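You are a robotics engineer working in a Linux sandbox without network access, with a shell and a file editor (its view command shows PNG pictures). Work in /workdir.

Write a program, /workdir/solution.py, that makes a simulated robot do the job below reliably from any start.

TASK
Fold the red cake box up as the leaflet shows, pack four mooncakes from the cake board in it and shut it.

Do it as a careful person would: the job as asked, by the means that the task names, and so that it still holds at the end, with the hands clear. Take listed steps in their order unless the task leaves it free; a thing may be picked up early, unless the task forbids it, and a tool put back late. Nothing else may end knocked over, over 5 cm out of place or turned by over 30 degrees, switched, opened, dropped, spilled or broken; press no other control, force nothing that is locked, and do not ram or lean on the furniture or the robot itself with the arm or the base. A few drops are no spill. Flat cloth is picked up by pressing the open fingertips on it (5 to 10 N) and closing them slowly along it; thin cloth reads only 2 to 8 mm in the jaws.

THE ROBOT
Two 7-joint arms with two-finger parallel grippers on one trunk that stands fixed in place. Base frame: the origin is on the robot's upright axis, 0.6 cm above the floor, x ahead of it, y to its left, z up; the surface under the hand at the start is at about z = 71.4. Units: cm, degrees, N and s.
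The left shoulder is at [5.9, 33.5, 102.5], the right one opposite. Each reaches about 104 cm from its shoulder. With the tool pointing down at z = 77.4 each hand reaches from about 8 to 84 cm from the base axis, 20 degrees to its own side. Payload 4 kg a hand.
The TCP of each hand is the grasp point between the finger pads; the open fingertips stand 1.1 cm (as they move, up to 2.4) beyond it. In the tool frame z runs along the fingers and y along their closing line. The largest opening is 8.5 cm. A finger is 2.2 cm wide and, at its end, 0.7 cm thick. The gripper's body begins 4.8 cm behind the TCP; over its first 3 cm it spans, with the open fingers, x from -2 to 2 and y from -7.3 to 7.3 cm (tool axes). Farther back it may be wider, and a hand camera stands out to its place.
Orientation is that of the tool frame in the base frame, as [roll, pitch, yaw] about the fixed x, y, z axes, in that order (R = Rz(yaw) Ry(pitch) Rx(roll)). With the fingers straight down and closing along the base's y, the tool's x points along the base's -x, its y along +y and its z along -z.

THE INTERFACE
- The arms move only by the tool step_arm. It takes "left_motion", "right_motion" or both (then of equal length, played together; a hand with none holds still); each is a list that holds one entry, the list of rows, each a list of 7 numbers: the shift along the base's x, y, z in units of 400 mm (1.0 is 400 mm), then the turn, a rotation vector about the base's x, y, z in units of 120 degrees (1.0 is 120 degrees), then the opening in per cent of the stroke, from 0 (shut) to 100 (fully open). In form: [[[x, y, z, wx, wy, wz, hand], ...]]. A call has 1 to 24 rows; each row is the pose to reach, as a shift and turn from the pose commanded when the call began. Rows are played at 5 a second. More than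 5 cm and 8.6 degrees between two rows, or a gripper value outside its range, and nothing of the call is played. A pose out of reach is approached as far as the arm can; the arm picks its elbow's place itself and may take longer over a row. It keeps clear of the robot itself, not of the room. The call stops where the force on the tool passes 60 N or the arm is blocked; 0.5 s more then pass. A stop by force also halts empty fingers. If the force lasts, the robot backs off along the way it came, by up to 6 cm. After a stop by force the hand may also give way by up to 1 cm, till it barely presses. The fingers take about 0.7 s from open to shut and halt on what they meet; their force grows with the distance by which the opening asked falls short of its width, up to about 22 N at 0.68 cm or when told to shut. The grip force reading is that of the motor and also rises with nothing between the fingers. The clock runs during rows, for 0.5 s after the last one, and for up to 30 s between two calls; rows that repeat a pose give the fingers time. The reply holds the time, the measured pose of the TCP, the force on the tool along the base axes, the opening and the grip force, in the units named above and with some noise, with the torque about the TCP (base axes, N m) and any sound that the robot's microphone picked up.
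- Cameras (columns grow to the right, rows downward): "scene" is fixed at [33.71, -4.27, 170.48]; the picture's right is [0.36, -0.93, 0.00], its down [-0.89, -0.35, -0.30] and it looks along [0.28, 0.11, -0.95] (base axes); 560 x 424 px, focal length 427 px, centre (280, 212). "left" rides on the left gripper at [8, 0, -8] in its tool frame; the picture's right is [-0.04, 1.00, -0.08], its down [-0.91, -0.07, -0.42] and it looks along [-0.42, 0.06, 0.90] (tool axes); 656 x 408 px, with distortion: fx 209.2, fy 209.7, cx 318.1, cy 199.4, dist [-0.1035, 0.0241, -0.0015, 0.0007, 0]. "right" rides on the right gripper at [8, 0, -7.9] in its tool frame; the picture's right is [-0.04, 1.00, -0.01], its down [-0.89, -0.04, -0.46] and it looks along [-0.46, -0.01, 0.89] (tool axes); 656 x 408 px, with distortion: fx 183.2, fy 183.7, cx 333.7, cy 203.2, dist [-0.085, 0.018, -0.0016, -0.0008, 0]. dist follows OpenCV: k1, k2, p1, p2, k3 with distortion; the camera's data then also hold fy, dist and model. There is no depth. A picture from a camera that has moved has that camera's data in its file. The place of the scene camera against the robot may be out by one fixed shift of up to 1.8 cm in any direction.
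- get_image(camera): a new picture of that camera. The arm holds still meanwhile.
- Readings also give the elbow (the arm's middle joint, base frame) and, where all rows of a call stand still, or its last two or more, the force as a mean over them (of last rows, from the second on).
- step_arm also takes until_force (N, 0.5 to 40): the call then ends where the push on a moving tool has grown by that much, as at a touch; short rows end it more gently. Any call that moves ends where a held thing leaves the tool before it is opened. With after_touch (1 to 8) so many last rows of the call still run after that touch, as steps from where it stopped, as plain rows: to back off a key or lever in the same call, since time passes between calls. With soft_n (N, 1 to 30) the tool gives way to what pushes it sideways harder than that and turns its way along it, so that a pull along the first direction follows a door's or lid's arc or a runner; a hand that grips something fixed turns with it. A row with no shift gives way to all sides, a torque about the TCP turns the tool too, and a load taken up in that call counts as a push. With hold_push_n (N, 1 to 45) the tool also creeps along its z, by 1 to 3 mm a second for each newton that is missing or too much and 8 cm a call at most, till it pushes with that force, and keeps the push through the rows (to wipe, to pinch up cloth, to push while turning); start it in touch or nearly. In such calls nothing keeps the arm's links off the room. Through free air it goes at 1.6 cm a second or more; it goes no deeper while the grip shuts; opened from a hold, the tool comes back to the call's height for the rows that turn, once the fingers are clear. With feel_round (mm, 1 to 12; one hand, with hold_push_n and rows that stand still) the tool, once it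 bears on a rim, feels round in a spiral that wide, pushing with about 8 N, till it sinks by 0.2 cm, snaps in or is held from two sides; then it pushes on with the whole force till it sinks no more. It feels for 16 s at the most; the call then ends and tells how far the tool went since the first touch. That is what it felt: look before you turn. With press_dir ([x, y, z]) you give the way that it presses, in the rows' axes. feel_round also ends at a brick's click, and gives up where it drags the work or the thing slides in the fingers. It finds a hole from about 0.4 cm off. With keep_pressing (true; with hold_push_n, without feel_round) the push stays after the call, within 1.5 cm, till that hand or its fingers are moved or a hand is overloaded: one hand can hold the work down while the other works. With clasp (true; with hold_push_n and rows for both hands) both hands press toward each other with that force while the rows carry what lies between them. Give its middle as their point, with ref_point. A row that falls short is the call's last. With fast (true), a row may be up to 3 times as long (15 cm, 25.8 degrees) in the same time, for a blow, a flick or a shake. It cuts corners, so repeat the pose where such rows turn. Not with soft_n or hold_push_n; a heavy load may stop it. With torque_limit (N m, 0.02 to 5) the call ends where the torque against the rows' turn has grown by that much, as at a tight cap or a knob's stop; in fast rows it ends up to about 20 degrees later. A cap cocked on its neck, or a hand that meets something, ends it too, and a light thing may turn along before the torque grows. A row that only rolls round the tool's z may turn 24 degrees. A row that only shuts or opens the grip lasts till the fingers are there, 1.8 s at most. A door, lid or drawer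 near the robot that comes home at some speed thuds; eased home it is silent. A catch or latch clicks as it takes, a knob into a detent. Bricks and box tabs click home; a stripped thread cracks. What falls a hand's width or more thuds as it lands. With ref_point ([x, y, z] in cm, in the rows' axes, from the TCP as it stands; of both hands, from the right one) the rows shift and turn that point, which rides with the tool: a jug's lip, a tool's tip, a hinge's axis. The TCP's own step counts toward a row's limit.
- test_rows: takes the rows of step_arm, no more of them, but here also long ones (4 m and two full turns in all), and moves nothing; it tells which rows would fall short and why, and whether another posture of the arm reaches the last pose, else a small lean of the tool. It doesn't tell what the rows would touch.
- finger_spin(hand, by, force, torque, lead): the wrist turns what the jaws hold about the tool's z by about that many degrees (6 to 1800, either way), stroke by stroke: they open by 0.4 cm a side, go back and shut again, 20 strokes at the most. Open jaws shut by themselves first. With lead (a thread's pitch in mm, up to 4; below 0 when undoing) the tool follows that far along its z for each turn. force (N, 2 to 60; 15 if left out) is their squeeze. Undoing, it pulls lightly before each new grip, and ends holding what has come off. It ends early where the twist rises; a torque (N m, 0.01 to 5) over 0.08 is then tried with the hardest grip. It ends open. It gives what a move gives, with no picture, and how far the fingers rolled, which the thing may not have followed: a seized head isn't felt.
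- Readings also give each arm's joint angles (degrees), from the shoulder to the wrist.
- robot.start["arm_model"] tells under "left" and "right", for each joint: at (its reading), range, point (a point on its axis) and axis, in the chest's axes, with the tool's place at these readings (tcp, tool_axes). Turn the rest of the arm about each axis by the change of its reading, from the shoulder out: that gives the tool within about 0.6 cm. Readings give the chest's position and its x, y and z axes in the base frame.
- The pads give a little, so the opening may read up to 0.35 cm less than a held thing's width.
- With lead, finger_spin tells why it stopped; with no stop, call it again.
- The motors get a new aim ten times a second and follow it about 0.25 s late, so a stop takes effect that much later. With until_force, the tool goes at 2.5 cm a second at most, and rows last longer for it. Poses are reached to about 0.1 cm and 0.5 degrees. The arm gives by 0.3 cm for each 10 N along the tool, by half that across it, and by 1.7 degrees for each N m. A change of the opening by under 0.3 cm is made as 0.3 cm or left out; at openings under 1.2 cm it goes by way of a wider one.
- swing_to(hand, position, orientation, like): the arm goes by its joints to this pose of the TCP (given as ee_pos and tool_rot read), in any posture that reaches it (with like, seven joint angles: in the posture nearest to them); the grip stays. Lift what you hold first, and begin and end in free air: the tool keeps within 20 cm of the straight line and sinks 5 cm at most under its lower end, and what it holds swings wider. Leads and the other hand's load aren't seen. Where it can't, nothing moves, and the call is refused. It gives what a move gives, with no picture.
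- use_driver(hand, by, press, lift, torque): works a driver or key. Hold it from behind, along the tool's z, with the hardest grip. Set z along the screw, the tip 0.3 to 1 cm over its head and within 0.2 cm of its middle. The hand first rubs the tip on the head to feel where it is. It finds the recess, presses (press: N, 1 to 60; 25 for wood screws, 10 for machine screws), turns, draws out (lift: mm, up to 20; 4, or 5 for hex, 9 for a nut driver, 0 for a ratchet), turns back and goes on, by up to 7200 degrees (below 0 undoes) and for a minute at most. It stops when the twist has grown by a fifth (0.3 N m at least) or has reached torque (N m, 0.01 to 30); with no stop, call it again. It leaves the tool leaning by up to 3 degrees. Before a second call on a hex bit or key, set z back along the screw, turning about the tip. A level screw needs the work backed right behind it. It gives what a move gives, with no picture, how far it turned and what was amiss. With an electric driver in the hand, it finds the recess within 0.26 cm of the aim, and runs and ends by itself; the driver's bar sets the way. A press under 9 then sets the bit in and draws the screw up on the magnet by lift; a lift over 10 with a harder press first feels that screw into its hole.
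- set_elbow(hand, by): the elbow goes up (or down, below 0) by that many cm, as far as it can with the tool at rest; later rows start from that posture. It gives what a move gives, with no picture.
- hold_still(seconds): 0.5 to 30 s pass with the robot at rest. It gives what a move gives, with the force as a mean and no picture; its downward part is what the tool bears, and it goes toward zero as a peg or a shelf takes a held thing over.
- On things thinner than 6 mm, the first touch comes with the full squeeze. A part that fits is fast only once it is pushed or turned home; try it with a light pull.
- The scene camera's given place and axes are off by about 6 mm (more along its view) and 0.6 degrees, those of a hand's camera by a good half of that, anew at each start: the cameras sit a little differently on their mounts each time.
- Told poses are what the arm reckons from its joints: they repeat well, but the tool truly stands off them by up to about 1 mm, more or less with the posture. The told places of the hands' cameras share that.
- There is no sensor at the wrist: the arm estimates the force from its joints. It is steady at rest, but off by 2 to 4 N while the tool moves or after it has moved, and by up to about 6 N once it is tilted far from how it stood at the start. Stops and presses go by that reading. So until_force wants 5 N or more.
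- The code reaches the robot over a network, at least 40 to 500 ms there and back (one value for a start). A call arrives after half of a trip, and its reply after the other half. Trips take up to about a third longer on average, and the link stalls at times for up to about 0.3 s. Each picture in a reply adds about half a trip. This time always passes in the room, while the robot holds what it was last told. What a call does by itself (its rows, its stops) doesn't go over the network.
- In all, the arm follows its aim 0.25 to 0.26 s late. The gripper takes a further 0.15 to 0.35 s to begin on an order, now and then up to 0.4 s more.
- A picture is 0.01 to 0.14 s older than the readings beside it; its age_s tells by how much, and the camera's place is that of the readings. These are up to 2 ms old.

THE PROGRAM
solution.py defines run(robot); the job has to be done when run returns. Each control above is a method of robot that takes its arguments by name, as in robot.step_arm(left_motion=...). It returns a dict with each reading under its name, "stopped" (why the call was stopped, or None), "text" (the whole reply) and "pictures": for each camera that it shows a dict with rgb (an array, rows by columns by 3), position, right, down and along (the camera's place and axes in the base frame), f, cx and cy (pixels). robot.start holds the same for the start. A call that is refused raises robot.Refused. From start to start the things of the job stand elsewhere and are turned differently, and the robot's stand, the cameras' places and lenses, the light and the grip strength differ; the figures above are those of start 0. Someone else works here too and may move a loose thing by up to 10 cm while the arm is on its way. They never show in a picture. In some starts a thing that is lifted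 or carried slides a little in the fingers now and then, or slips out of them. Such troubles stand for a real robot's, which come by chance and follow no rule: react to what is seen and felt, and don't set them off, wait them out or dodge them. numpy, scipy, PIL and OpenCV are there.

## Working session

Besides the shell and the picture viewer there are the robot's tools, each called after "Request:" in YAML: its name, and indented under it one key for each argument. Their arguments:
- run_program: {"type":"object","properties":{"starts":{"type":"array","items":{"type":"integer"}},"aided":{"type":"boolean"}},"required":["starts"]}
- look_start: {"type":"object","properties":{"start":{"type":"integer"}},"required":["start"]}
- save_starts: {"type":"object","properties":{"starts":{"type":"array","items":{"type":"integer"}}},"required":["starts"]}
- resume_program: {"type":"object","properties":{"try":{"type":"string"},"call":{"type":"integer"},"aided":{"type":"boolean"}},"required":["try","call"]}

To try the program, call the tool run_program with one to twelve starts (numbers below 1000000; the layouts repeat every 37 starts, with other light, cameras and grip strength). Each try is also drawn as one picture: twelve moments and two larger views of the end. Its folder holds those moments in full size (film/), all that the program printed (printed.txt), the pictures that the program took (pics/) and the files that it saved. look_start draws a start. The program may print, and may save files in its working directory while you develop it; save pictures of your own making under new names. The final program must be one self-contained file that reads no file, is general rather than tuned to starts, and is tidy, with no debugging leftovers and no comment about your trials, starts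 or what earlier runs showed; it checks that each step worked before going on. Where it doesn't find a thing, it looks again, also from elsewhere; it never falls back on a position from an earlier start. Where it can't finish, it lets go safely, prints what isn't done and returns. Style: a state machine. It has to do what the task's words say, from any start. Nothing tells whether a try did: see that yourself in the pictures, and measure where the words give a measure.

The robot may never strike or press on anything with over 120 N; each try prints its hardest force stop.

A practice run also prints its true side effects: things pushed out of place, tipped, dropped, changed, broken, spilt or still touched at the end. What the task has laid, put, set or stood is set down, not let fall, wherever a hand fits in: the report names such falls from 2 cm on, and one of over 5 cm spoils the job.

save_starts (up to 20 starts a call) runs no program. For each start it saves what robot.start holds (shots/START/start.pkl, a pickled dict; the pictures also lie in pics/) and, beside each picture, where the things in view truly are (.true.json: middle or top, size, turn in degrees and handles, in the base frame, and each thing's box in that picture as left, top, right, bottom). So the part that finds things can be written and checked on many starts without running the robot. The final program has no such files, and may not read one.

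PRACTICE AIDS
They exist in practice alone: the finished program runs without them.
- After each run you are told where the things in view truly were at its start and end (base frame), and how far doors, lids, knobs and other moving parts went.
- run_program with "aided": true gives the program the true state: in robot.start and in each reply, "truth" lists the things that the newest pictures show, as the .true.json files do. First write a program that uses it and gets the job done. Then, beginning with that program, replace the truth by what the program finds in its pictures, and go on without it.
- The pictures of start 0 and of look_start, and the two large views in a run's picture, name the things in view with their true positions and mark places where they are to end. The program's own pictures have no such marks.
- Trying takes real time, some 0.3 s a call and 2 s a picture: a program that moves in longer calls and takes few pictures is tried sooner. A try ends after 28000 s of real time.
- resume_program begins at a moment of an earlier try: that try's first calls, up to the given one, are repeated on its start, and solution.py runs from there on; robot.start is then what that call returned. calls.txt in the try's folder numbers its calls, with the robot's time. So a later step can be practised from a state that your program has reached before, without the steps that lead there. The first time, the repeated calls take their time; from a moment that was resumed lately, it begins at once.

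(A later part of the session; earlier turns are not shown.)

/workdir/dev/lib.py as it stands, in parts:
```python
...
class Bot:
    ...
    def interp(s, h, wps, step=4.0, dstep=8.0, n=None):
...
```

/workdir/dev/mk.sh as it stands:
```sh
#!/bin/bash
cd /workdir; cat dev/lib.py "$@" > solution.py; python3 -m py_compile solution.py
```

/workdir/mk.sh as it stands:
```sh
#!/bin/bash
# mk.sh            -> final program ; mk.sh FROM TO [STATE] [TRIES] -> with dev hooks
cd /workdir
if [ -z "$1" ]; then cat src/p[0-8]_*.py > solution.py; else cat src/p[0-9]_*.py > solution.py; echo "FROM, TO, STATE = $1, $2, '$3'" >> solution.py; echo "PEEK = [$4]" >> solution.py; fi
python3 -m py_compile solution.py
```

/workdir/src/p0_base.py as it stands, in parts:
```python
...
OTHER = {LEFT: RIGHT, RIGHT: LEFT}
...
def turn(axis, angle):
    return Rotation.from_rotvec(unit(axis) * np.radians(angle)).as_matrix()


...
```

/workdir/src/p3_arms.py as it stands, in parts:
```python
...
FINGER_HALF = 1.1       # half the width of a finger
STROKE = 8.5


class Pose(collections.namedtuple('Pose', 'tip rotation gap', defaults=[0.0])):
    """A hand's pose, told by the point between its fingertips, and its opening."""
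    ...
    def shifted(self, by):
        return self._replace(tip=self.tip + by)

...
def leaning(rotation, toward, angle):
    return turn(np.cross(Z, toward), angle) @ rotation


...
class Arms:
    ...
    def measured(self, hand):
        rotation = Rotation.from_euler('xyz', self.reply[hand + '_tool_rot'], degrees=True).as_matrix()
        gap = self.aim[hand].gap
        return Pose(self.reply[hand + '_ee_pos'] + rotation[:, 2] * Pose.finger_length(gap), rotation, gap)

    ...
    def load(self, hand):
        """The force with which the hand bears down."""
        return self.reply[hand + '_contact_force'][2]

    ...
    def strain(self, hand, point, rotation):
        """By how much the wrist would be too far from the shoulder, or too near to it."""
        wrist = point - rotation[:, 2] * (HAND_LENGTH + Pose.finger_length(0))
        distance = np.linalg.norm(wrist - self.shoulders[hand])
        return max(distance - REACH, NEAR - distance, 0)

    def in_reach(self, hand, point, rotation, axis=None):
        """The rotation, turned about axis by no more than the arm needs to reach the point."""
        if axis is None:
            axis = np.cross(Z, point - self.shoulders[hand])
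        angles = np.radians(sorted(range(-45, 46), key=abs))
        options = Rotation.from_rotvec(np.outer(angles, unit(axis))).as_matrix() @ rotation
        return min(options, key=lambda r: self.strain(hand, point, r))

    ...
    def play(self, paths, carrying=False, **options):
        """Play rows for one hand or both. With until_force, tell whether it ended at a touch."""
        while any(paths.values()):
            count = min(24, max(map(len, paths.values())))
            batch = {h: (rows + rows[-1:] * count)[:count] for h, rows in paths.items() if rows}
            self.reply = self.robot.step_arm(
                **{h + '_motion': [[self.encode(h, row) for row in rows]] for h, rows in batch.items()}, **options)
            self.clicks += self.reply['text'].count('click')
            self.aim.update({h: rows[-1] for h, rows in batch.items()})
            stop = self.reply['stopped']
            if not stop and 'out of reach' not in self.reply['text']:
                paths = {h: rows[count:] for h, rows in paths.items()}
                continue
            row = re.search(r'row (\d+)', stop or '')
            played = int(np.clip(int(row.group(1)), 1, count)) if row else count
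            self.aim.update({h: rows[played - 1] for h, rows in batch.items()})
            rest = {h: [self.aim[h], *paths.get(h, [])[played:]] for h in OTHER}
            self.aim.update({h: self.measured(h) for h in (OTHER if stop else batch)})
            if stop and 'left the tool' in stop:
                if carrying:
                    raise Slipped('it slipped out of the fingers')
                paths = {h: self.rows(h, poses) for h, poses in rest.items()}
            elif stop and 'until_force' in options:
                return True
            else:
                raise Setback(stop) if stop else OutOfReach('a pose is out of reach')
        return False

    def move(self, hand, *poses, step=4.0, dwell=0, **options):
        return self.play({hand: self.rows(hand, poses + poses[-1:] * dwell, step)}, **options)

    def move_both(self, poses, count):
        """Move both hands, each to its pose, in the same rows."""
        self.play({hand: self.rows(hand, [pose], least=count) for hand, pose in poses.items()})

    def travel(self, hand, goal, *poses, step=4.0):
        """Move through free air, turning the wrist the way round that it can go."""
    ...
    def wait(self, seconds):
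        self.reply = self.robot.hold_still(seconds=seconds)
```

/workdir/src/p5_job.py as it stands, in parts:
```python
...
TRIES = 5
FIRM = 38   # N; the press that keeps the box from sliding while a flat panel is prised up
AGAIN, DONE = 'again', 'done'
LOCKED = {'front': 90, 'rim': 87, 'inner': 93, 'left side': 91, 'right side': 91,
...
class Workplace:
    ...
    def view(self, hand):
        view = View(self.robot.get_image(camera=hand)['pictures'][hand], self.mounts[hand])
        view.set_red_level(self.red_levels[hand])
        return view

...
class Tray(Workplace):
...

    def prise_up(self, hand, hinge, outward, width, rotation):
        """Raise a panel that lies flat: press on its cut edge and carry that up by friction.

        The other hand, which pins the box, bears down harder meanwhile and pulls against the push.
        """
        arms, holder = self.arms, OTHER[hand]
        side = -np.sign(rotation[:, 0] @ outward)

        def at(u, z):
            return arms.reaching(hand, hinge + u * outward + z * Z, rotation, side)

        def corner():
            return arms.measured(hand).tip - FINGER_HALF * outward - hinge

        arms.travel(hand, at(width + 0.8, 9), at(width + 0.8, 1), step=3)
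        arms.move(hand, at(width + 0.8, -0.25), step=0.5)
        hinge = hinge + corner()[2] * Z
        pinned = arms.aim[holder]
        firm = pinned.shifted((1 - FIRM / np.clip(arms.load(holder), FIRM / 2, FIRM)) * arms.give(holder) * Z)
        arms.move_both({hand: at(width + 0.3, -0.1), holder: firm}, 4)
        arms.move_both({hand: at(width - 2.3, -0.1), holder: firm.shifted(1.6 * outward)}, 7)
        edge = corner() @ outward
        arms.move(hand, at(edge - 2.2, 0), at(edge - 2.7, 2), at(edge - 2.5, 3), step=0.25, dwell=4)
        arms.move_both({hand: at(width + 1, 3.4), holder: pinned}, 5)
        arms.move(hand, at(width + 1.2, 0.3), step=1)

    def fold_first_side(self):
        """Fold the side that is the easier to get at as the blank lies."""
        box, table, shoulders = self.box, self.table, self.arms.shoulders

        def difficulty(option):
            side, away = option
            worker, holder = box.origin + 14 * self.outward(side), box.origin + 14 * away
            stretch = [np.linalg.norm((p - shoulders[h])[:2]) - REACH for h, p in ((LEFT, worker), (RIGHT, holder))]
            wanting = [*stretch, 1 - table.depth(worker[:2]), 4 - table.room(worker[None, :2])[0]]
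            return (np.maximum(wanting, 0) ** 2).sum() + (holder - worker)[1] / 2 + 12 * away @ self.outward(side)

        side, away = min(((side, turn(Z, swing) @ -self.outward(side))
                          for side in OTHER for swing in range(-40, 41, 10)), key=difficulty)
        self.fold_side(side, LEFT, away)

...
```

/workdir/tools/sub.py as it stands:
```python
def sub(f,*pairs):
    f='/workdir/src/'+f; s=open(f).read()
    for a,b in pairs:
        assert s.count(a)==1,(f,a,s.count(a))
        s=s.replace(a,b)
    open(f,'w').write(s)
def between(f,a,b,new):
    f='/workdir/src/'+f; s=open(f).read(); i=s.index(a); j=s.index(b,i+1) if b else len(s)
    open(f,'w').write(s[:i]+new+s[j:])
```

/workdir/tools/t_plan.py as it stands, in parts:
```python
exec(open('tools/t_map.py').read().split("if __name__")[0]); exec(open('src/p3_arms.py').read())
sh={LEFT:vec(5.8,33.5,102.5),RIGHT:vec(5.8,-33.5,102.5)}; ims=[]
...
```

```bash
cd /workdir && python3 - <<'E'
exec(open('tools/sub.py').read())
s=open('src/p5_job.py').read()
a=s.index("    def prise_up("); b=s.index("    def fold_first_side")
s=s[:a]+'''    def prise_up(self, hand, hinge, outward, width, rotation):
        """Raise a panel that lies flat, by pressing the side of the shut fingers on its cut edge.

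        Friction lifts the edge only a little. So one fingertip lifts it that far, the hand rolls
        till the other one reaches below the edge, and that one takes it the rest of the way.
        """
        arms, holder = self.arms, OTHER[hand]
        pinned = arms.aim[holder]
        firm = pinned.shifted(-np.interp(arms.load(holder), [18, 30], [1, 0]) * Z)

        def hindrance(way):
            return arms.strain(hand, hinge + 6 * outward, leaning(rotation, way, 22)) - way @ pinned.rotation[:, 2]

        along = min(np.cross(Z, outward), np.cross(outward, Z), key=hindrance)
        to_corner = -(FINGER_HALF * outward + FINGER_THICKNESS * along) @ rotation

        def at(u, z, twist=8, roll=0, lean=0):
            point = hinge + u * outward + z * Z
            twisted = turn(np.cross(along, outward), twist) @ rotation
            slant = arms.in_reach(hand, point, leaning(leaning(twisted, along, roll), outward, lean))
            return Pose(point - slant @ to_corner, slant)

        def corner():
            pose = arms.measured(hand)
            return pose.tip + pose.rotation @ to_corner - hinge

        arms.travel(hand, at(width + 0.8, 9), at(width + 0.8, 1), step=3)
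        arms.move(hand, at(width + 0.8, -0.25), step=0.5)
        hinge = hinge + corner()[2] * Z
        arms.move_both({hand: at(width + 0.2, -0.15), holder: firm}, 3)
        arms.move_both({hand: at(width - 1.7, -0.45), holder: firm.shifted(0.7 * outward)}, 6)
        u, z = corner() @ outward - 1.65, -0.45
        for _ in range(4):
            z += 0.5 - corner()[2]
            arms.move(hand, at(u, z), step=0.2)
        arms.move(hand, *(at(u, z, roll=roll) for roll in (5, 10, 15, 19)), at(u, z, 2, 19), at(u, z, -4, 19))
        arms.move(hand, at(u - 0.2, z + 0.7, -4, 19, 10), at(u - 0.7, 2.6, -4, 19, 10), step=0.3, dwell=4)
        arms.move_both({hand: at(width + 1, 3, 0), holder: pinned}, 5)
        arms.move(hand, at(width + 1.2, 0.3, 0), step=1)

'''+s[b:]
open('src/p5_job.py','w').write(s)
sub('p5_job.py',("FIRM = 38   # N; the press that keeps the box from sliding while a flat panel is prised up\n",""))
sub('p3_arms.py',("STROKE = 8.5\n","FINGER_THICKNESS = 0.7\nSTROKE = 8.5\n"))
E
./mk.sh 0 5
```

```text
(no output)
```

Request:
run_program:
  starts: [147,142]
  aided: true

```text
start 147: the program ran to its end; ended at 239 s after 131 calls; force stops 0; side effects: none; picture: runs/091_start147/film.png
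truly, at the start (base frame, cm): red cake box middle [62.0, 17.1, 71.7], turned -33.0 degrees; mooncake middle [87.9, -9.5, 74.0], turned 94.0 degrees; red cake box inside top [62.1, 17.3, 71.9], turned -33.0 degrees; mooncake middle [75.4, -10.5, 74.0], turned 77.0 degrees; mooncake middle [81.1, -3.1, 74.0], turned 70.0 degrees; mooncake middle [81.9, -19.2, 74.0], turned 166.0 degrees; red cake box left side middle [53.8, 22.5, 71.7], turned to 0.0 degrees (shut 90.0, open 0.0); red cake box left back ear middle [59.4, 31.1, 71.7], turned to 0.0 degrees (shut 90.0, open 0.0); red cake box back wall middle [67.6, 25.8, 71.7], turned to -0.0 degrees (shut 90.0, open 0.0); red cake box left front ear middle [48.0, 13.7, 71.7], turned to -0.0 degrees (shut 90.0, open 0.0); red cake box front wall middle [56.3, 8.5, 71.7], turned to -0.0 degrees (shut 90.0, open 0.0); red cake box wall top middle [54.9, 6.4, 71.7], turned to -0.0 degrees (shut 90.0, open 0.0); red cake box left lid wing middle [65.8, 39.0, 71.7], turned to 0.0 degrees (shut 90.0, open 0.0); red cake box right side middle [70.2, 11.7, 71.7], turned to 0.0 degrees (shut 90.0, open 0.0); red cake box inner wall middle [53.6, 4.4, 71.7], turned to 0.0 degrees (shut 90.0, open 0.0); red cake box lid middle [73.0, 33.9, 71.7], turned to 0.0 degrees (shut 90.0, open 0.0)
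truly, at the end (base frame, cm): red cake box middle [54.2, 23.1, 71.7], turned -101.0 degrees; mooncake middle [87.9, -9.5, 74.0], turned 94.0 degrees; red cake box inside top [54.4, 23.0, 71.9], turned -101.0 degrees; mooncake middle [75.4, -10.5, 74.0], turned 77.0 degrees; mooncake middle [81.1, -3.1, 74.0], turned 70.0 degrees; mooncake middle [81.9, -19.2, 74.0], turned 166.0 degrees; red cake box right side middle [52.7, 15.4, 73.9], turned to 86.3 degrees (shut 90.0, open 0.0); red cake box left side middle [55.7, 30.8, 73.9], turned to 84.2 degrees (shut 90.0, open 0.0); red cake box left front ear middle [45.5, 33.3, 73.8], turned to -11.8 degrees (shut 90.0, open 0.0); red cake box right back ear middle [62.5, 12.6, 73.8], turned to -20.5 degrees (shut 90.0, open 0.0); red cake box right front ear middle [42.4, 16.5, 73.8], turned to -20.5 degrees (shut 90.0, open 0.0); red cake box left back ear middle [65.8, 29.3, 73.8], turned to -11.8 degrees (shut 90.0, open 0.0); red cake box front wall middle [44.1, 25.0, 71.7], turned to 0.1 degrees (shut 90.0, open 0.0); red cake box right lid wing middle [72.5, 10.5, 71.7], turned to 0.0 degrees (shut 90.0, open 0.0); red cake box back wall middle [64.3, 21.1, 71.7], turned to -0.0 degrees (shut 90.0, open 0.0); red cake box wall top middle [41.6, 25.5, 71.7], turned to -0.0 degrees (shut 90.0, open 0.0)
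truly, parts that move: red cake box left side turns from 90 (shut) to 0 (open) degrees: 0 at the start, 0 to 146.6 on the way, 84.2 at the end; red cake box left back ear turns from 90 (shut) to 0 (open) degrees: 0 at the start, -27.9 to 0 on the way, -11.8 at the end; red cake box back wall turns from 90 (shut) to 0 (open) degrees: -0 at the start, -0.4 to -0 on the way, -0 at the end; red cake box left front ear turns from 90 (shut) to 0 (open) degrees: -0 at the start, -27.9 to -0 on the way, -11.8 at the end; red cake box front wall turns from 90 (shut) to 0 (open) degrees: -0 at the start, -0 to 0.1 on the way, 0.1 at the end; red cake box wall top turns from 90 (shut) to 0 (open) degrees: -0 at the start, -0 to -0 on the way, -0 at the end; red cake box left lid wing turns from 90 (shut) to 0 (open) degrees: 0 at the start, 0 to 0 on the way, 0 at the end; red cake box right side turns from 90 (shut) to 0 (open) degrees: 0 at the start, 0 to 151.2 on the way, 86.3 at the end

start 142: the program ran to its end; ended at 196 s after 97 calls; force stops 0; side effects: none; picture: runs/091_start142/film.png
truly, at the start (base frame, cm): red cake box middle [64.0, 21.0, 72.0], turned 36.0 degrees; mooncake middle [87.4, -12.2, 74.5], turned 177.0 degrees; red cake box inside top [63.9, 21.2, 72.1], turned 36.0 degrees; mooncake middle [79.4, -4.5, 74.5], turned -68.0 degrees; mooncake middle [85.9, -6.2, 74.5], turned -21.0 degrees; mooncake middle [77.9, -15.9, 74.5], turned 171.0 degrees; red cake box back wall middle [57.9, 29.4, 72.0], turned to -0.0 degrees (shut 90.0, open 0.0); red cake box left back ear middle [50.1, 23.6, 72.0], turned to 0.0 degrees (shut 90.0, open 0.0); red cake box lid middle [52.2, 37.3, 72.0], turned to 0.0 degrees (shut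 90.0, open 0.0); red cake box left lid wing middle [44.9, 32.4, 72.0], turned to 0.0 degrees (shut 90.0, open 0.0); red cake box right back ear middle [65.9, 35.1, 72.0], turned to 0.0 degrees (shut 90.0, open 0.0); red cake box left side middle [56.1, 15.3, 72.0], turned to 0.0 degrees (shut 90.0, open 0.0); red cake box right lid wing middle [59.2, 42.8, 72.0], turned to 0.0 degrees (shut 90.0, open 0.0); red cake box right side middle [72.0, 26.8, 72.0], turned to 0.0 degrees (shut 90.0, open 0.0); red cake box lid flap middle [46.7, 44.9, 72.0], turned to 0.0 degrees (shut 90.0, open 0.0); red cake box front wall middle [70.1, 12.7, 72.0], turned to -0.0 degrees (shut 90.0, open 0.0)
truly, at the end (base frame, cm): red cake box middle [53.0, 23.6, 72.0], turned -104.0 degrees; mooncake middle [87.4, -12.2, 74.5], turned 177.0 degrees; red cake box inside top [53.2, 23.6, 72.1], turned -104.0 degrees; mooncake middle [79.4, -4.5, 74.5], turned -68.0 degrees; mooncake middle [85.9, -6.2, 74.5], turned -21.0 degrees; mooncake middle [77.9, -15.9, 74.5], turned 171.0 degrees; red cake box left front ear middle [45.4, 34.8, 74.1], turned to -29.0 degrees (shut 90.0, open 0.0); red cake box right side middle [51.1, 16.0, 74.1], turned to 84.2 degrees (shut 90.0, open 0.0); red cake box right back ear middle [60.9, 13.1, 74.1], turned to -10.8 degrees (shut 90.0, open 0.0); red cake box left side middle [54.9, 31.1, 74.1], turned to 88.8 degrees (shut 90.0, open 0.0); red cake box right front ear middle [40.8, 18.1, 74.1], turned to -10.8 degrees (shut 90.0, open 0.0); red cake box left back ear middle [64.9, 29.8, 74.1], turned to -29.0 degrees (shut 90.0, open 0.0); red cake box right lid wing middle [70.7, 10.1, 72.0], turned to 0.0 degrees (shut 90.0, open 0.0); red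 cake box back wall middle [63.1, 21.1, 72.0], turned to 0.0 degrees (shut 90.0, open 0.0); red cake box front wall middle [43.0, 26.1, 72.0], turned to 0.0 degrees (shut 90.0, open 0.0); red cake box wall top middle [40.6, 26.7, 72.0], turned to -0.0 degrees (shut 90.0, open 0.0)
truly, parts that move: red cake box back wall turns from 90 (shut) to 0 (open) degrees: -0 at the start, -0.4 to 0.1 on the way, 0 at the end; red cake box left back ear turns from 90 (shut) to 0 (open) degrees: 0 at the start, -60.2 to 0.2 on the way, -29 at the end; red cake box lid turns from 90 (shut) to 0 (open) degrees: 0 at the start, 0 to 0 on the way, 0 at the end; red cake box left lid wing turns from 90 (shut) to 0 (open) degrees: 0 at the start, 0 to 0.1 on the way, 0.1 at the end; red cake box right back ear turns from 90 (shut) to 0 (open) degrees: 0 at the start, -27.9 to 0 on the way, -10.8 at the end; red cake box left side turns from 90 (shut) to 0 (open) degrees: 0 at the start, 0 to 155.1 on the way, 88.8 at the end; red cake box right lid wing turns from 90 (shut) to 0 (open) degrees: 0 at the start, 0 to 0 on the way, 0 at the end; red cake box right side turns from 90 (shut) to 0 (open) degrees: 0 at the start, 0 to 146.1 on the way, 84.2 at the end
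```

```bash
cd /workdir && f(){ sed 's/ # q.*//; s/gap [0-9.]* [0-9.]* //; s/^ *//' | cut -c1-150; }; for s in 147 142; do echo "#### $s"; grep Setback runs/091_start$s/printed.txt | uniq -c | cut -c1-170; sed -n '/=== 3/,$p' runs/091_start$s/printed.txt | f | sed -n '10,19p'; done
```

```text
#### 147
      1 Setback at "fold one side up": the left side is not up
.[36] l [-13.5   0.5  -0. ] give [-0.12 -0.    0.13] F [-4  0  4]
.[36] r [0.  0.1 0.3] give [0.15 0.46 2.78] F [-3 -8 28]
.[37] l [-12.9   0.7   0. ] give [-1.31  0.11  0.46] F [-24  -1  17]
.[37] r [0.2 0.2 0.3] give [0.97 0.52 2.82] F [ 4 -4 26]
.[38] l [-12.5   0.7   0. ] give [-1.22  0.14 -0.06] F [-20   0   8]
.[39] l [-12.5   0.7   0.2] give [-1.2   0.16 -0.43] F [-16   2  -1]
.[40] l [-12.5   0.7   0.5] give [-1.19  0.15 -0.42] F [-15   2  -2]
.[41] l [-12.5   0.7   0.5] give [-1.19  0.14 -0.42] F [-15   2  -3]
.[42] l [-12.3   0.8   0.3] give [-1.13  0.08 -0.44] F [-17   1   0]
.[43] l [-11.5   0.8   1.9] give [-1.13  0.1  -0.25] F [-18   1   4]
#### 142
.[35] l [13.4  0.5  0. ] give [ 0.05 -0.01  0.16] F [2 2 3]
.[35] r [0.3 0.  0.3] give [0.55 0.06 2.82] F [-13  -2  28]
.[36] l [13.2  0.7  0.3] give [1.65 0.17 0.72] F [24 -6  1]
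.[36] r [0.6 0.1 0.3] give [0.17 0.13 2.82] F [-20  -2  29]
.[37] l [13.2  0.7  0.4] give [1.53 0.17 0.59] F [23 -5  0]
.[38] l [13.2  0.7  0.5] give [1.5  0.2  0.56] F [23 -5  1]
.[39] l [13.2  0.7  0.6] give [1.48 0.21 0.61] F [22 -6  1]
.[40] l [13.2  0.7  0.6] give [1.48 0.23 0.64] F [22 -5  2]
.[41] l [13.2  0.9  0.3] give [1.62 0.19 0.6 ] F [22 -3  1]
.[42] l [11.8  1.   2.9] give [1.   0.27 0.76] F [14  2  7]
```

```bash
cd /workdir && f(){ sed 's/ # q.*//; s/gap [0-9.]* [0-9.]* //; s/^ *//' | cut -c1-150; }; sed -n '/=== 3/,$p' runs/091_start147/printed.txt | f | sed -n '20,34p'; grep "look lr" runs/091_start147/printed.txt | cut -c1-150;  sed -n '/=== 5/,$p' runs/091_start147/printed.txt | f | sed -n '12,22p'; sed -n '/=== 5/,$p' runs/091_start142/printed.txt | f | sed -n '12,20p'
```

```text
.[44] l [-14.1   0.7   3. ] give [0.01 0.   0.  ] F [ 0 -1  0]
.[44] r [0.4 0.3 0.3] give [0.55 0.61 1.81] F [ 1  2 15]
.[45] l [-14.4   0.7   0.2] give [-0.06 -0.02 -0.05] F [-1 -2  2]
.[47] l [-5.3  0.   1. ] give [-0.01  0.02 -0.06] F [-2  1  1]
.[49] l [-15.8   0.    9.1] give [-0.01  0.01  0.06] F [ 0  0 -2]
.[50] r [-0.1 -0.4  0.9] give [0.05 0.   0.05] F [-1  1 -3]
.[51] r [-0.1 -0.4 11.9] give [ 0.01 -0.06 -0.09] F [-1 -1 -2]
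.[52] l [-11.9  16.2  17. ] give [-0.02  0.04 -0.04] F [-1  0 -2]
.[53] r [ 15.4 -13.8  17. ] give [-0.03 -0.01  0.03] F [-1 -1  0]
[55] look lr [ 62.2  17.  -33. ] err [ 0.03 -0.1 ] -0.1 ag [0.99 1.  ] LS=11/nan LFE=1/nan LBE=1/0 
Setback at "fold one side up": the left side is not up
.[56] l [-11.7  16.6  25.5] give [ 0.06  0.06 -0.02] F [-1 -1 -2]
.[57] r [ 15.  -13.8  25.5] give [-0.07  0.04 -0.03] F [ 0 -1  0]
.[58] l [-11.7  16.2  17. ] give [0.04 0.03 0.02] F [-1 -1 -1]
.[59] r [ 15.3 -13.8  17. ] give [-0.07  0.04 -0.03] F [ 0  0 -1]
 [55] look lr [ 62.2  17.  -33. ] err [ 0.03 -0.1 ] -0.1 ag [0.99 1.  ] LS=11/nan LFE=1/nan LBE=1/0 
 [61] look lr [ 62.2  17.  -33. ] err [ 0.05 -0.09] -0.1 ag [0.99 1.  ] LS=11/12 LFE=1/nan LBE=0/0 
 [90] look lr [ 62.4  17.  -33.4] err [ 0.04 -0.13] -0.1 ag [0.97 0.99] LS=84/84 LFE=-9/nan LBE=-3/-12 
 [103] look lr [  54.1   23.  -101. ] err [-0.02 -0.05] -0.1 ag [0.97 0.96] LBE=-3/-12 
 [131] look lr [  54.1   23.1 -101.2] err [-0.02 -0.07] -0.1 ag [0.97 0.99] LBE=-3/-12 RS=86/86 RFE=-21/-20 RBE=-20/-20 
.[113] r [12.9 -0.4  0. ] give [1.35 0.13 0.49] F [23 -4 16]
.[113] l [-0.2  0.3  0.3] give [-0.85  0.31  1.8 ] F [-13  -8  36]
.[114] r [12.8 -0.4  0. ] give [1.49 0.18 0.  ] F [23 -3  8]
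.[115] r [12.8 -0.4  0. ] give [ 1.47  0.19 -0.49] F [19  0  0]
.[116] r [12.8 -0.3  0.4] give [ 1.45  0.21 -0.61] F [19  1 -1]
.[117] r [12.8 -0.4  0.5] give [ 1.44  0.19 -0.65] F [19  1 -1]
.[118] r [12.8 -0.4  0.3] give [ 1.55  0.29 -0.57] F [19  2  1]
.[119] r [12.3 -0.4  1.7] give [ 1.79  0.32 -0.4 ] F [23  0  6]
.[120] r [14.1 -0.7  2.9] give [-0.01 -0.01 -0.02] F [ 0  0 -3]
.[120] l [-0.2  0.5  0.3] give [-0.24  0.5   1.79] F [-5 -3 36]
.[121] r [14.3 -0.6  0.2] give [ 0.02  0.08 -0.07] F [-1 -2  0]
.[79] l [-13.2  -0.6   0.1] give [-1.69 -0.04  0.51] F [-24  -3   7]
.[79] r [-0.3  0.2  0.3] give [0.15 0.3  2.74] F [20 -8 33]
.[80] l [-13.2  -0.6   0.3] give [-1.56 -0.05  0.24] F [-23   0   2]
.[81] l [-13.2  -0.6   0.5] give [-1.56 -0.06  0.22] F [-21   1   0]
.[82] l [-13.2  -0.6   0.5] give [-1.56 -0.06  0.2 ] F [-21   1   0]
.[83] l [-13.2  -0.6   0.5] give [-1.56 -0.06  0.18] F [-21   1   0]
.[84] l [-13.2  -0.7   0.4] give [-1.68  0.03  0.27] F [-23   0   1]
.[85] l [-11.9  -0.7   2.8] give [-1.16  0.01  0.66] F [-16   0  11]
.[86] l [-14.1  -0.7   3.1] give [ 0.01 -0.04  0.1 ] F [ 0 -2  0]
```

```bash
cd /workdir && python3 - <<'E'
exec(open('tools/sub.py').read())
sub('p5_job.py',("at(u - 0.7, 2.6, -4, 19, 10)","at(u - 0.9, z + 2.8, -4, 19, 10)"),("at(width + 1, 3, 0)","at(width + 1, 3.2, 0)"))
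import itertools
for s in (145,146):
    L=[l.split() for l in open(f'runs/085_start{s}/calls.txt')]
    t=''.join({'step_arm':'s','get_image':'I','hold_still':'.'}.get(l[3],'?')+('[%s]'%l[0] if l[3]=='get_image' else '')+(' '.join(l[4:]) and '!') for l in L)
    print(s,t[t.index('s..s..')-70:])
E
ls runs/085_start145/pics | tail -3; grep -n "blocked" runs/085_start143/calls.txt
```

```text
145 sI[355]I[356]ssI[359]ssssssssI[368]I[369]sI[371]sI[373]sI[375]sI[377]ss..s..s..s..s..s..s..s..s..s..s..s..s..s..s..s..s......s......s......s.sI[451]sI[453].ssssI[459]sI[461]sI[463]sI[465]sI[467]ss..s..s..s..s..s..s..s..s..s..s..s..s..s..s..s......s.......s......s......s.sI[546]sI[548].ssssI[554]sI[556]sI[558]sI[560]sI[562]ss..s..s..s..s..s..s..s..s..s..s..s..s..s..s..s......s......s......s......ss..s..s..s..s..s..s..s..s..s..s..s......s......s.sI[688]sI[690].ssssI[696]sI[698]sI[700]sI[702]sI[704]ss..s..s..s..s..s..s..s..s..s..s..s..s..s..s......s......s......s.......s......s.sI[787]sI[789].ssssI[795]sI[797]ssI[800]ssI[803]ssssssssssssssss.ssI[823]I[824]
146 sI[334]I[335]ssI[338]ssssssssI[347]I[348]sI[350]sI[352]sI[354]sI[356]ss..s..s..s..s..s..s..s..s..s..s..s..s..s..s..s..s......s.sI[416]sI[418].ssssI[424]sI[426]sI[428]sI[430]sI[432]ss..s..s..s..s..s..s..s..s..s..s..s..s..s..s......s.sI[486]sI[488].ssssI[494]sI[496]sI[498]sI[500]sI[502]ss..s..s..s..s..s..s..s..s..s..s..s..s..s..s..s......s.sI[559]sI[561].ssssI[567]sI[569]sI[571]sI[573]sI[575]sI[577]sI[579]sI[581]ss..s..s..s..s..s..s..s..s..s..s..s..s..s..s......s.sI[635]sI[637].ssssI[643]sI[645]ssI[648]ssI[651]ssssssssssssssss.ssI[671]I[672]
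886_left.png
887_right.json
887_right.png
```

```bash
cd /workdir && ls && wc -l src/*.py && cat src/p7_pack.py
```

```text
__pycache__
dev
mk.sh
pics
runs
shots
solution.py
src
start0
t_in.py
tools
v
  171 src/p0_base.py
  193 src/p1_vision.py
  103 src/p1_x_cakes.py
  118 src/p2_table.py
  211 src/p3_arms.py
  439 src/p5_job.py
  164 src/p6_lid.py
  178 src/p7_pack.py
   51 src/p8_run.py
  114 src/p9_dev.py
 1742 total
class Packing(Workplace):
    """The state that packs the cakes, one at a time, with the right hand."""

    SLOTS = vec((-3.2, 3.5), (3.2, 3.5), (-3.2, -2.95), (3.2, -2.95))
    WALLS = along_outline([(-7.5, -7.3), (7.5, -7.3), (7.5, 7.7), (-7.5, 7.7)], 0.5)[0]
    CAKE_LOOKOUTS = ((62, -18), (46, -24), (40, -8), (68, 2), (56, -32))
    NOTCH = 0.04
    light_grip = 0.65   # N; the jaws bite hard when they are told to close much further
    sample_cake = None
    rounds = 0

    def in_box(self, point):
        return np.all(abs((point - self.box.origin) @ self.box.axes[:, :2]) < SIDE_X)

    def see_cakes(self):
        """The cakes that the right hand's camera shows, wherever they stand.

        One that is not clearly on the board gets a height that suits both board and table.
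        """
        view, table_z = self.view(RIGHT), self.box['z']
        height = table_z + BOARD + CAKE_HEIGHT / 2
        self.sample_cake = self.sample_cake or typical_cake(view, height)
        if not self.sample_cake:
            return []
        board, cakes = np.median(self.sample_cake.surroundings, 0), []
        for patch in spot_cakes(view, height, self.sample_cake.colour):
            on_board = np.mean(np.linalg.norm(patch.surroundings - board, axis=1) < 0.15) > 0.45
            base = CARD if self.in_box(patch.place) else BOARD if on_board else 0.6 * BOARD
            doubts = 0.5 * (not on_board) + 5 * (not patch.patterned)
            cakes.append(Cake(*measure_cake(view, vec(*patch.place[:2], table_z + base)), doubts))
        return cakes

    def search_cakes(self):
        """Cakes outside the box. Those that show no pattern count only when there are no others."""
        sightings = []
        for x, y in self.CAKE_LOOKOUTS:
            self.arms.travel(RIGHT, self.arms.reaching(RIGHT, vec(x, y, self.box['z'] + 22), upright(-X)))
            cakes = [cake for cake in self.see_cakes() if not self.in_box(cake.foot)]
            if any(cake.doubts < 1 for cake in cakes):
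                return cakes
            sightings += cakes
        require(sightings, 'there is no further cake in sight')
        return [max(sightings, key=lambda a: sum(np.linalg.norm(a.foot - b.foot) < 1.2 for b in sightings))]

    def look_into_box(self):
        """The free slots, the cakes in the box, and those of them that are off the slots."""
        self.park(LEFT)
        box = self.look(LEFT)
        if not self.sample_cake:
            return self.SLOTS, [], []
        self.arms.travel(RIGHT, self.arms.reaching(RIGHT, box.point(4, 0, 17), upright(-box.ex)))
        cakes = [cake for cake in self.see_cakes() if self.in_box(cake.foot)]
        slots = placed(self.SLOTS, box.pose)[0]
        distances = np.array([np.linalg.norm(slots - cake.foot[:2], axis=1) for cake in cakes]).reshape(-1, 4)
        seated = distances < 1.3
        return self.SLOTS[~seated.any(0)], cakes, [c for c, s in zip(cakes, seated.any(1)) if not s]

    def finger_room(self, cake, cakes, rotation):
        """How far the fingers, on either side of a cake, are from the other cakes and the walls."""
        rims = [other.foot[:2] + CAKE_RADIUS * ROUND for other in cakes if other is not cake]
        obstacles = np.vstack([placed(self.WALLS, self.box.pose)[0], *rims])
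        fingers = cake.foot + np.outer((-1, 1), rotation[:, 1]) * (CAKE_RADIUS + 1.2)
        return np.linalg.norm(fingers[:, None, :2] - obstacles, axis=-1).min()

    def plan_grip(self, cake, cakes):
        """The awkwardness and rotation of the best grip on a cake: pads level, fingers clear."""
        def rated(azimuth):
            rotation = self.arms.in_reach(RIGHT, cake.foot + 9 * Z, upright(heading(azimuth)))
            room = self.finger_room(cake, cakes, rotation)
            return max(2.8 - room, 0) ** 2 + (6 * rotation[2, 1]) ** 2 + abs(azimuth - 45) / 300, rotation

        return min(map(rated, range(-45, 136, 10)), key=first)

    def around(self, foot, rotation, gap):
        """The pose that has the pads on either side of a cake which stands at foot."""
        return Pose(foot + CAKE_HEIGHT / 2 * Z + 0.5 * rotation[:, 2], rotation, gap)

    def come_over(self, cake, cakes):
        """Bring the open fingers to just over a cake, looking on the way whether all is as it was."""
        for _ in range(TRIES):
            rotation = self.plan_grip(cake, cakes)[1]
            room = min(self.finger_room(cake, cakes, rotation), 2)
            for above, gap in (9 * Z, STROKE), (3.5 * rotation[:, 2] / rotation[2, 2], 6.5):
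                before = cake.foot
                self.arms.travel(RIGHT, self.around(before + above, rotation, gap))
                cakes = self.see_cakes()
                require(cakes, 'the cake has gone')
                cake = min(cakes, key=lambda c: np.linalg.norm(c.foot - before))
                if np.linalg.norm(cake.foot - before) > 1.5 or self.finger_room(cake, cakes, rotation) < room - 0.6:
                    break
            else:
                return cake._replace(foot=(cake.foot + before) / 2), rotation
        raise Setback('the cake does not stay in its place')

    def squeezes(self, count):
        """Readings of the right hand's grip force, each taken at rest."""
        for _ in range(count):
            self.arms.wait(0.5)
            yield self.arms.squeeze(RIGHT)

    def take_cake(self, choice, cakes):
        """Close the fingers, little by little, on the one of choice that is the easiest to get at."""
        def awkwardness(cake):
            return cake.doubts + self.plan_grip(cake, cakes)[0] + np.linalg.norm(cake.foot - origin) / 40

        arms, origin = self.arms, self.box.origin
        cake, rotation = self.come_over(min(choice, key=awkwardness), cakes)
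        width = np.clip(2 * cake.radius + 0.65, 5, 5.5)
        grip = self.around(cake.foot, rotation, width)
        wide = grip.opened(width + 1.2)
        arms.travel(RIGHT, wide.shifted(-3.5 * rotation[:, 2]), wide, step=0.8)
        for gap in np.arange(width + 0.3, width - 1.3, -self.NOTCH):
            arms.move(RIGHT, grip.opened(gap + 0.5), grip.opened(gap), dwell=2)
            if any(force > 0.25 for force in self.squeezes(2)) and np.mean([*self.squeezes(5)]) > self.light_grip:
                return cake
        raise Setback('there is no cake between the fingers')

    def check_hold(self):
        if not any(force > 0.3 for force in self.squeezes(8)):
            raise Slipped('the cake is not between the fingers')

    def try_lift(self):
        """Lift the cake a little. If it does not come along, the next grip will be a shade firmer."""
        try:
            self.arms.move(RIGHT, self.arms.aim[RIGHT].shifted(2.4 * Z), step=0.8, dwell=5, carrying=True)
            self.check_hold()
        except Slipped:
            self.light_grip += 0.15
            raise

    def carry_in(self, cake, slot):
        """Carry the cake low over the table, lift it over the wall and set it down in the slot."""
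        arms = self.arms
        _, taken, gap = arms.aim[RIGHT]
        rotation = arms.in_reach(RIGHT, self.box.point(*slot, 4), upright(unit(self.box.ey - self.box.ex)))
        dip = CAKE_RADIUS * np.linalg.norm((rotation @ taken[2])[:2])

        def over(x, y, z, wider=0):
            return self.around(self.box.point(x, y, z), rotation, gap + wider)

        if self.in_box(cake.foot):
            arms.move(RIGHT, arms.aim[RIGHT].shifted(1.2 * Z), over(*slot, 4), step=1, carrying=True)
        else:
            lifted = self.around(vec(*cake.foot[:2], self.box['z'] + 4.8), taken, gap)
            arms.move(RIGHT, lifted, over(13, slot[1], 4.8 + dip), step=2, carrying=True)
            before = self.look(LEFT).origin
            high = 5.3 + dip + before[2] + BOARD - cake.foot[2]
            arms.move(RIGHT, over(11, slot[1], high), over(4, slot[1], high), over(*slot, high - 1),
                      step=2, carrying=True)
            require(np.linalg.norm(self.look(LEFT).origin - before) < 1.5, 'the box has been moved')
        self.check_hold()
        arms.move(RIGHT, over(*slot, CARD - 0.1), step=0.6, dwell=1)
        arms.move(RIGHT, over(*slot, CARD - 0.1, 0.8), dwell=3)
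        arms.move(RIGHT, arms.aim[RIGHT].shifted(-8 * rotation[:, 2]), step=1.5)

    def put_back(self, grip):
        above = (pose.shifted((self.box['z'] + 7 - pose.tip[2]) * Z) for pose in (self.arms.aim[RIGHT], grip))
        self.arms.move(RIGHT, *above, grip, step=1)

    def pack_cakes(self):
        free, inside, astray = self.look_into_box()
        if not len(free):
            return None
        self.rounds += 1
        require(self.rounds <= 3 * len(self.SLOTS), 'the cakes do not get into their places')
        cakes = inside if astray else self.search_cakes()
        cake = self.take_cake(astray or cakes, cakes)
        grip = self.arms.aim[RIGHT]
        try:
            self.try_lift()
            self.carry_in(cake, free[0])
        except Setback as trouble:
            if not isinstance(trouble, Slipped):
                self.put_back(grip)
            raise
        return AGAIN
```

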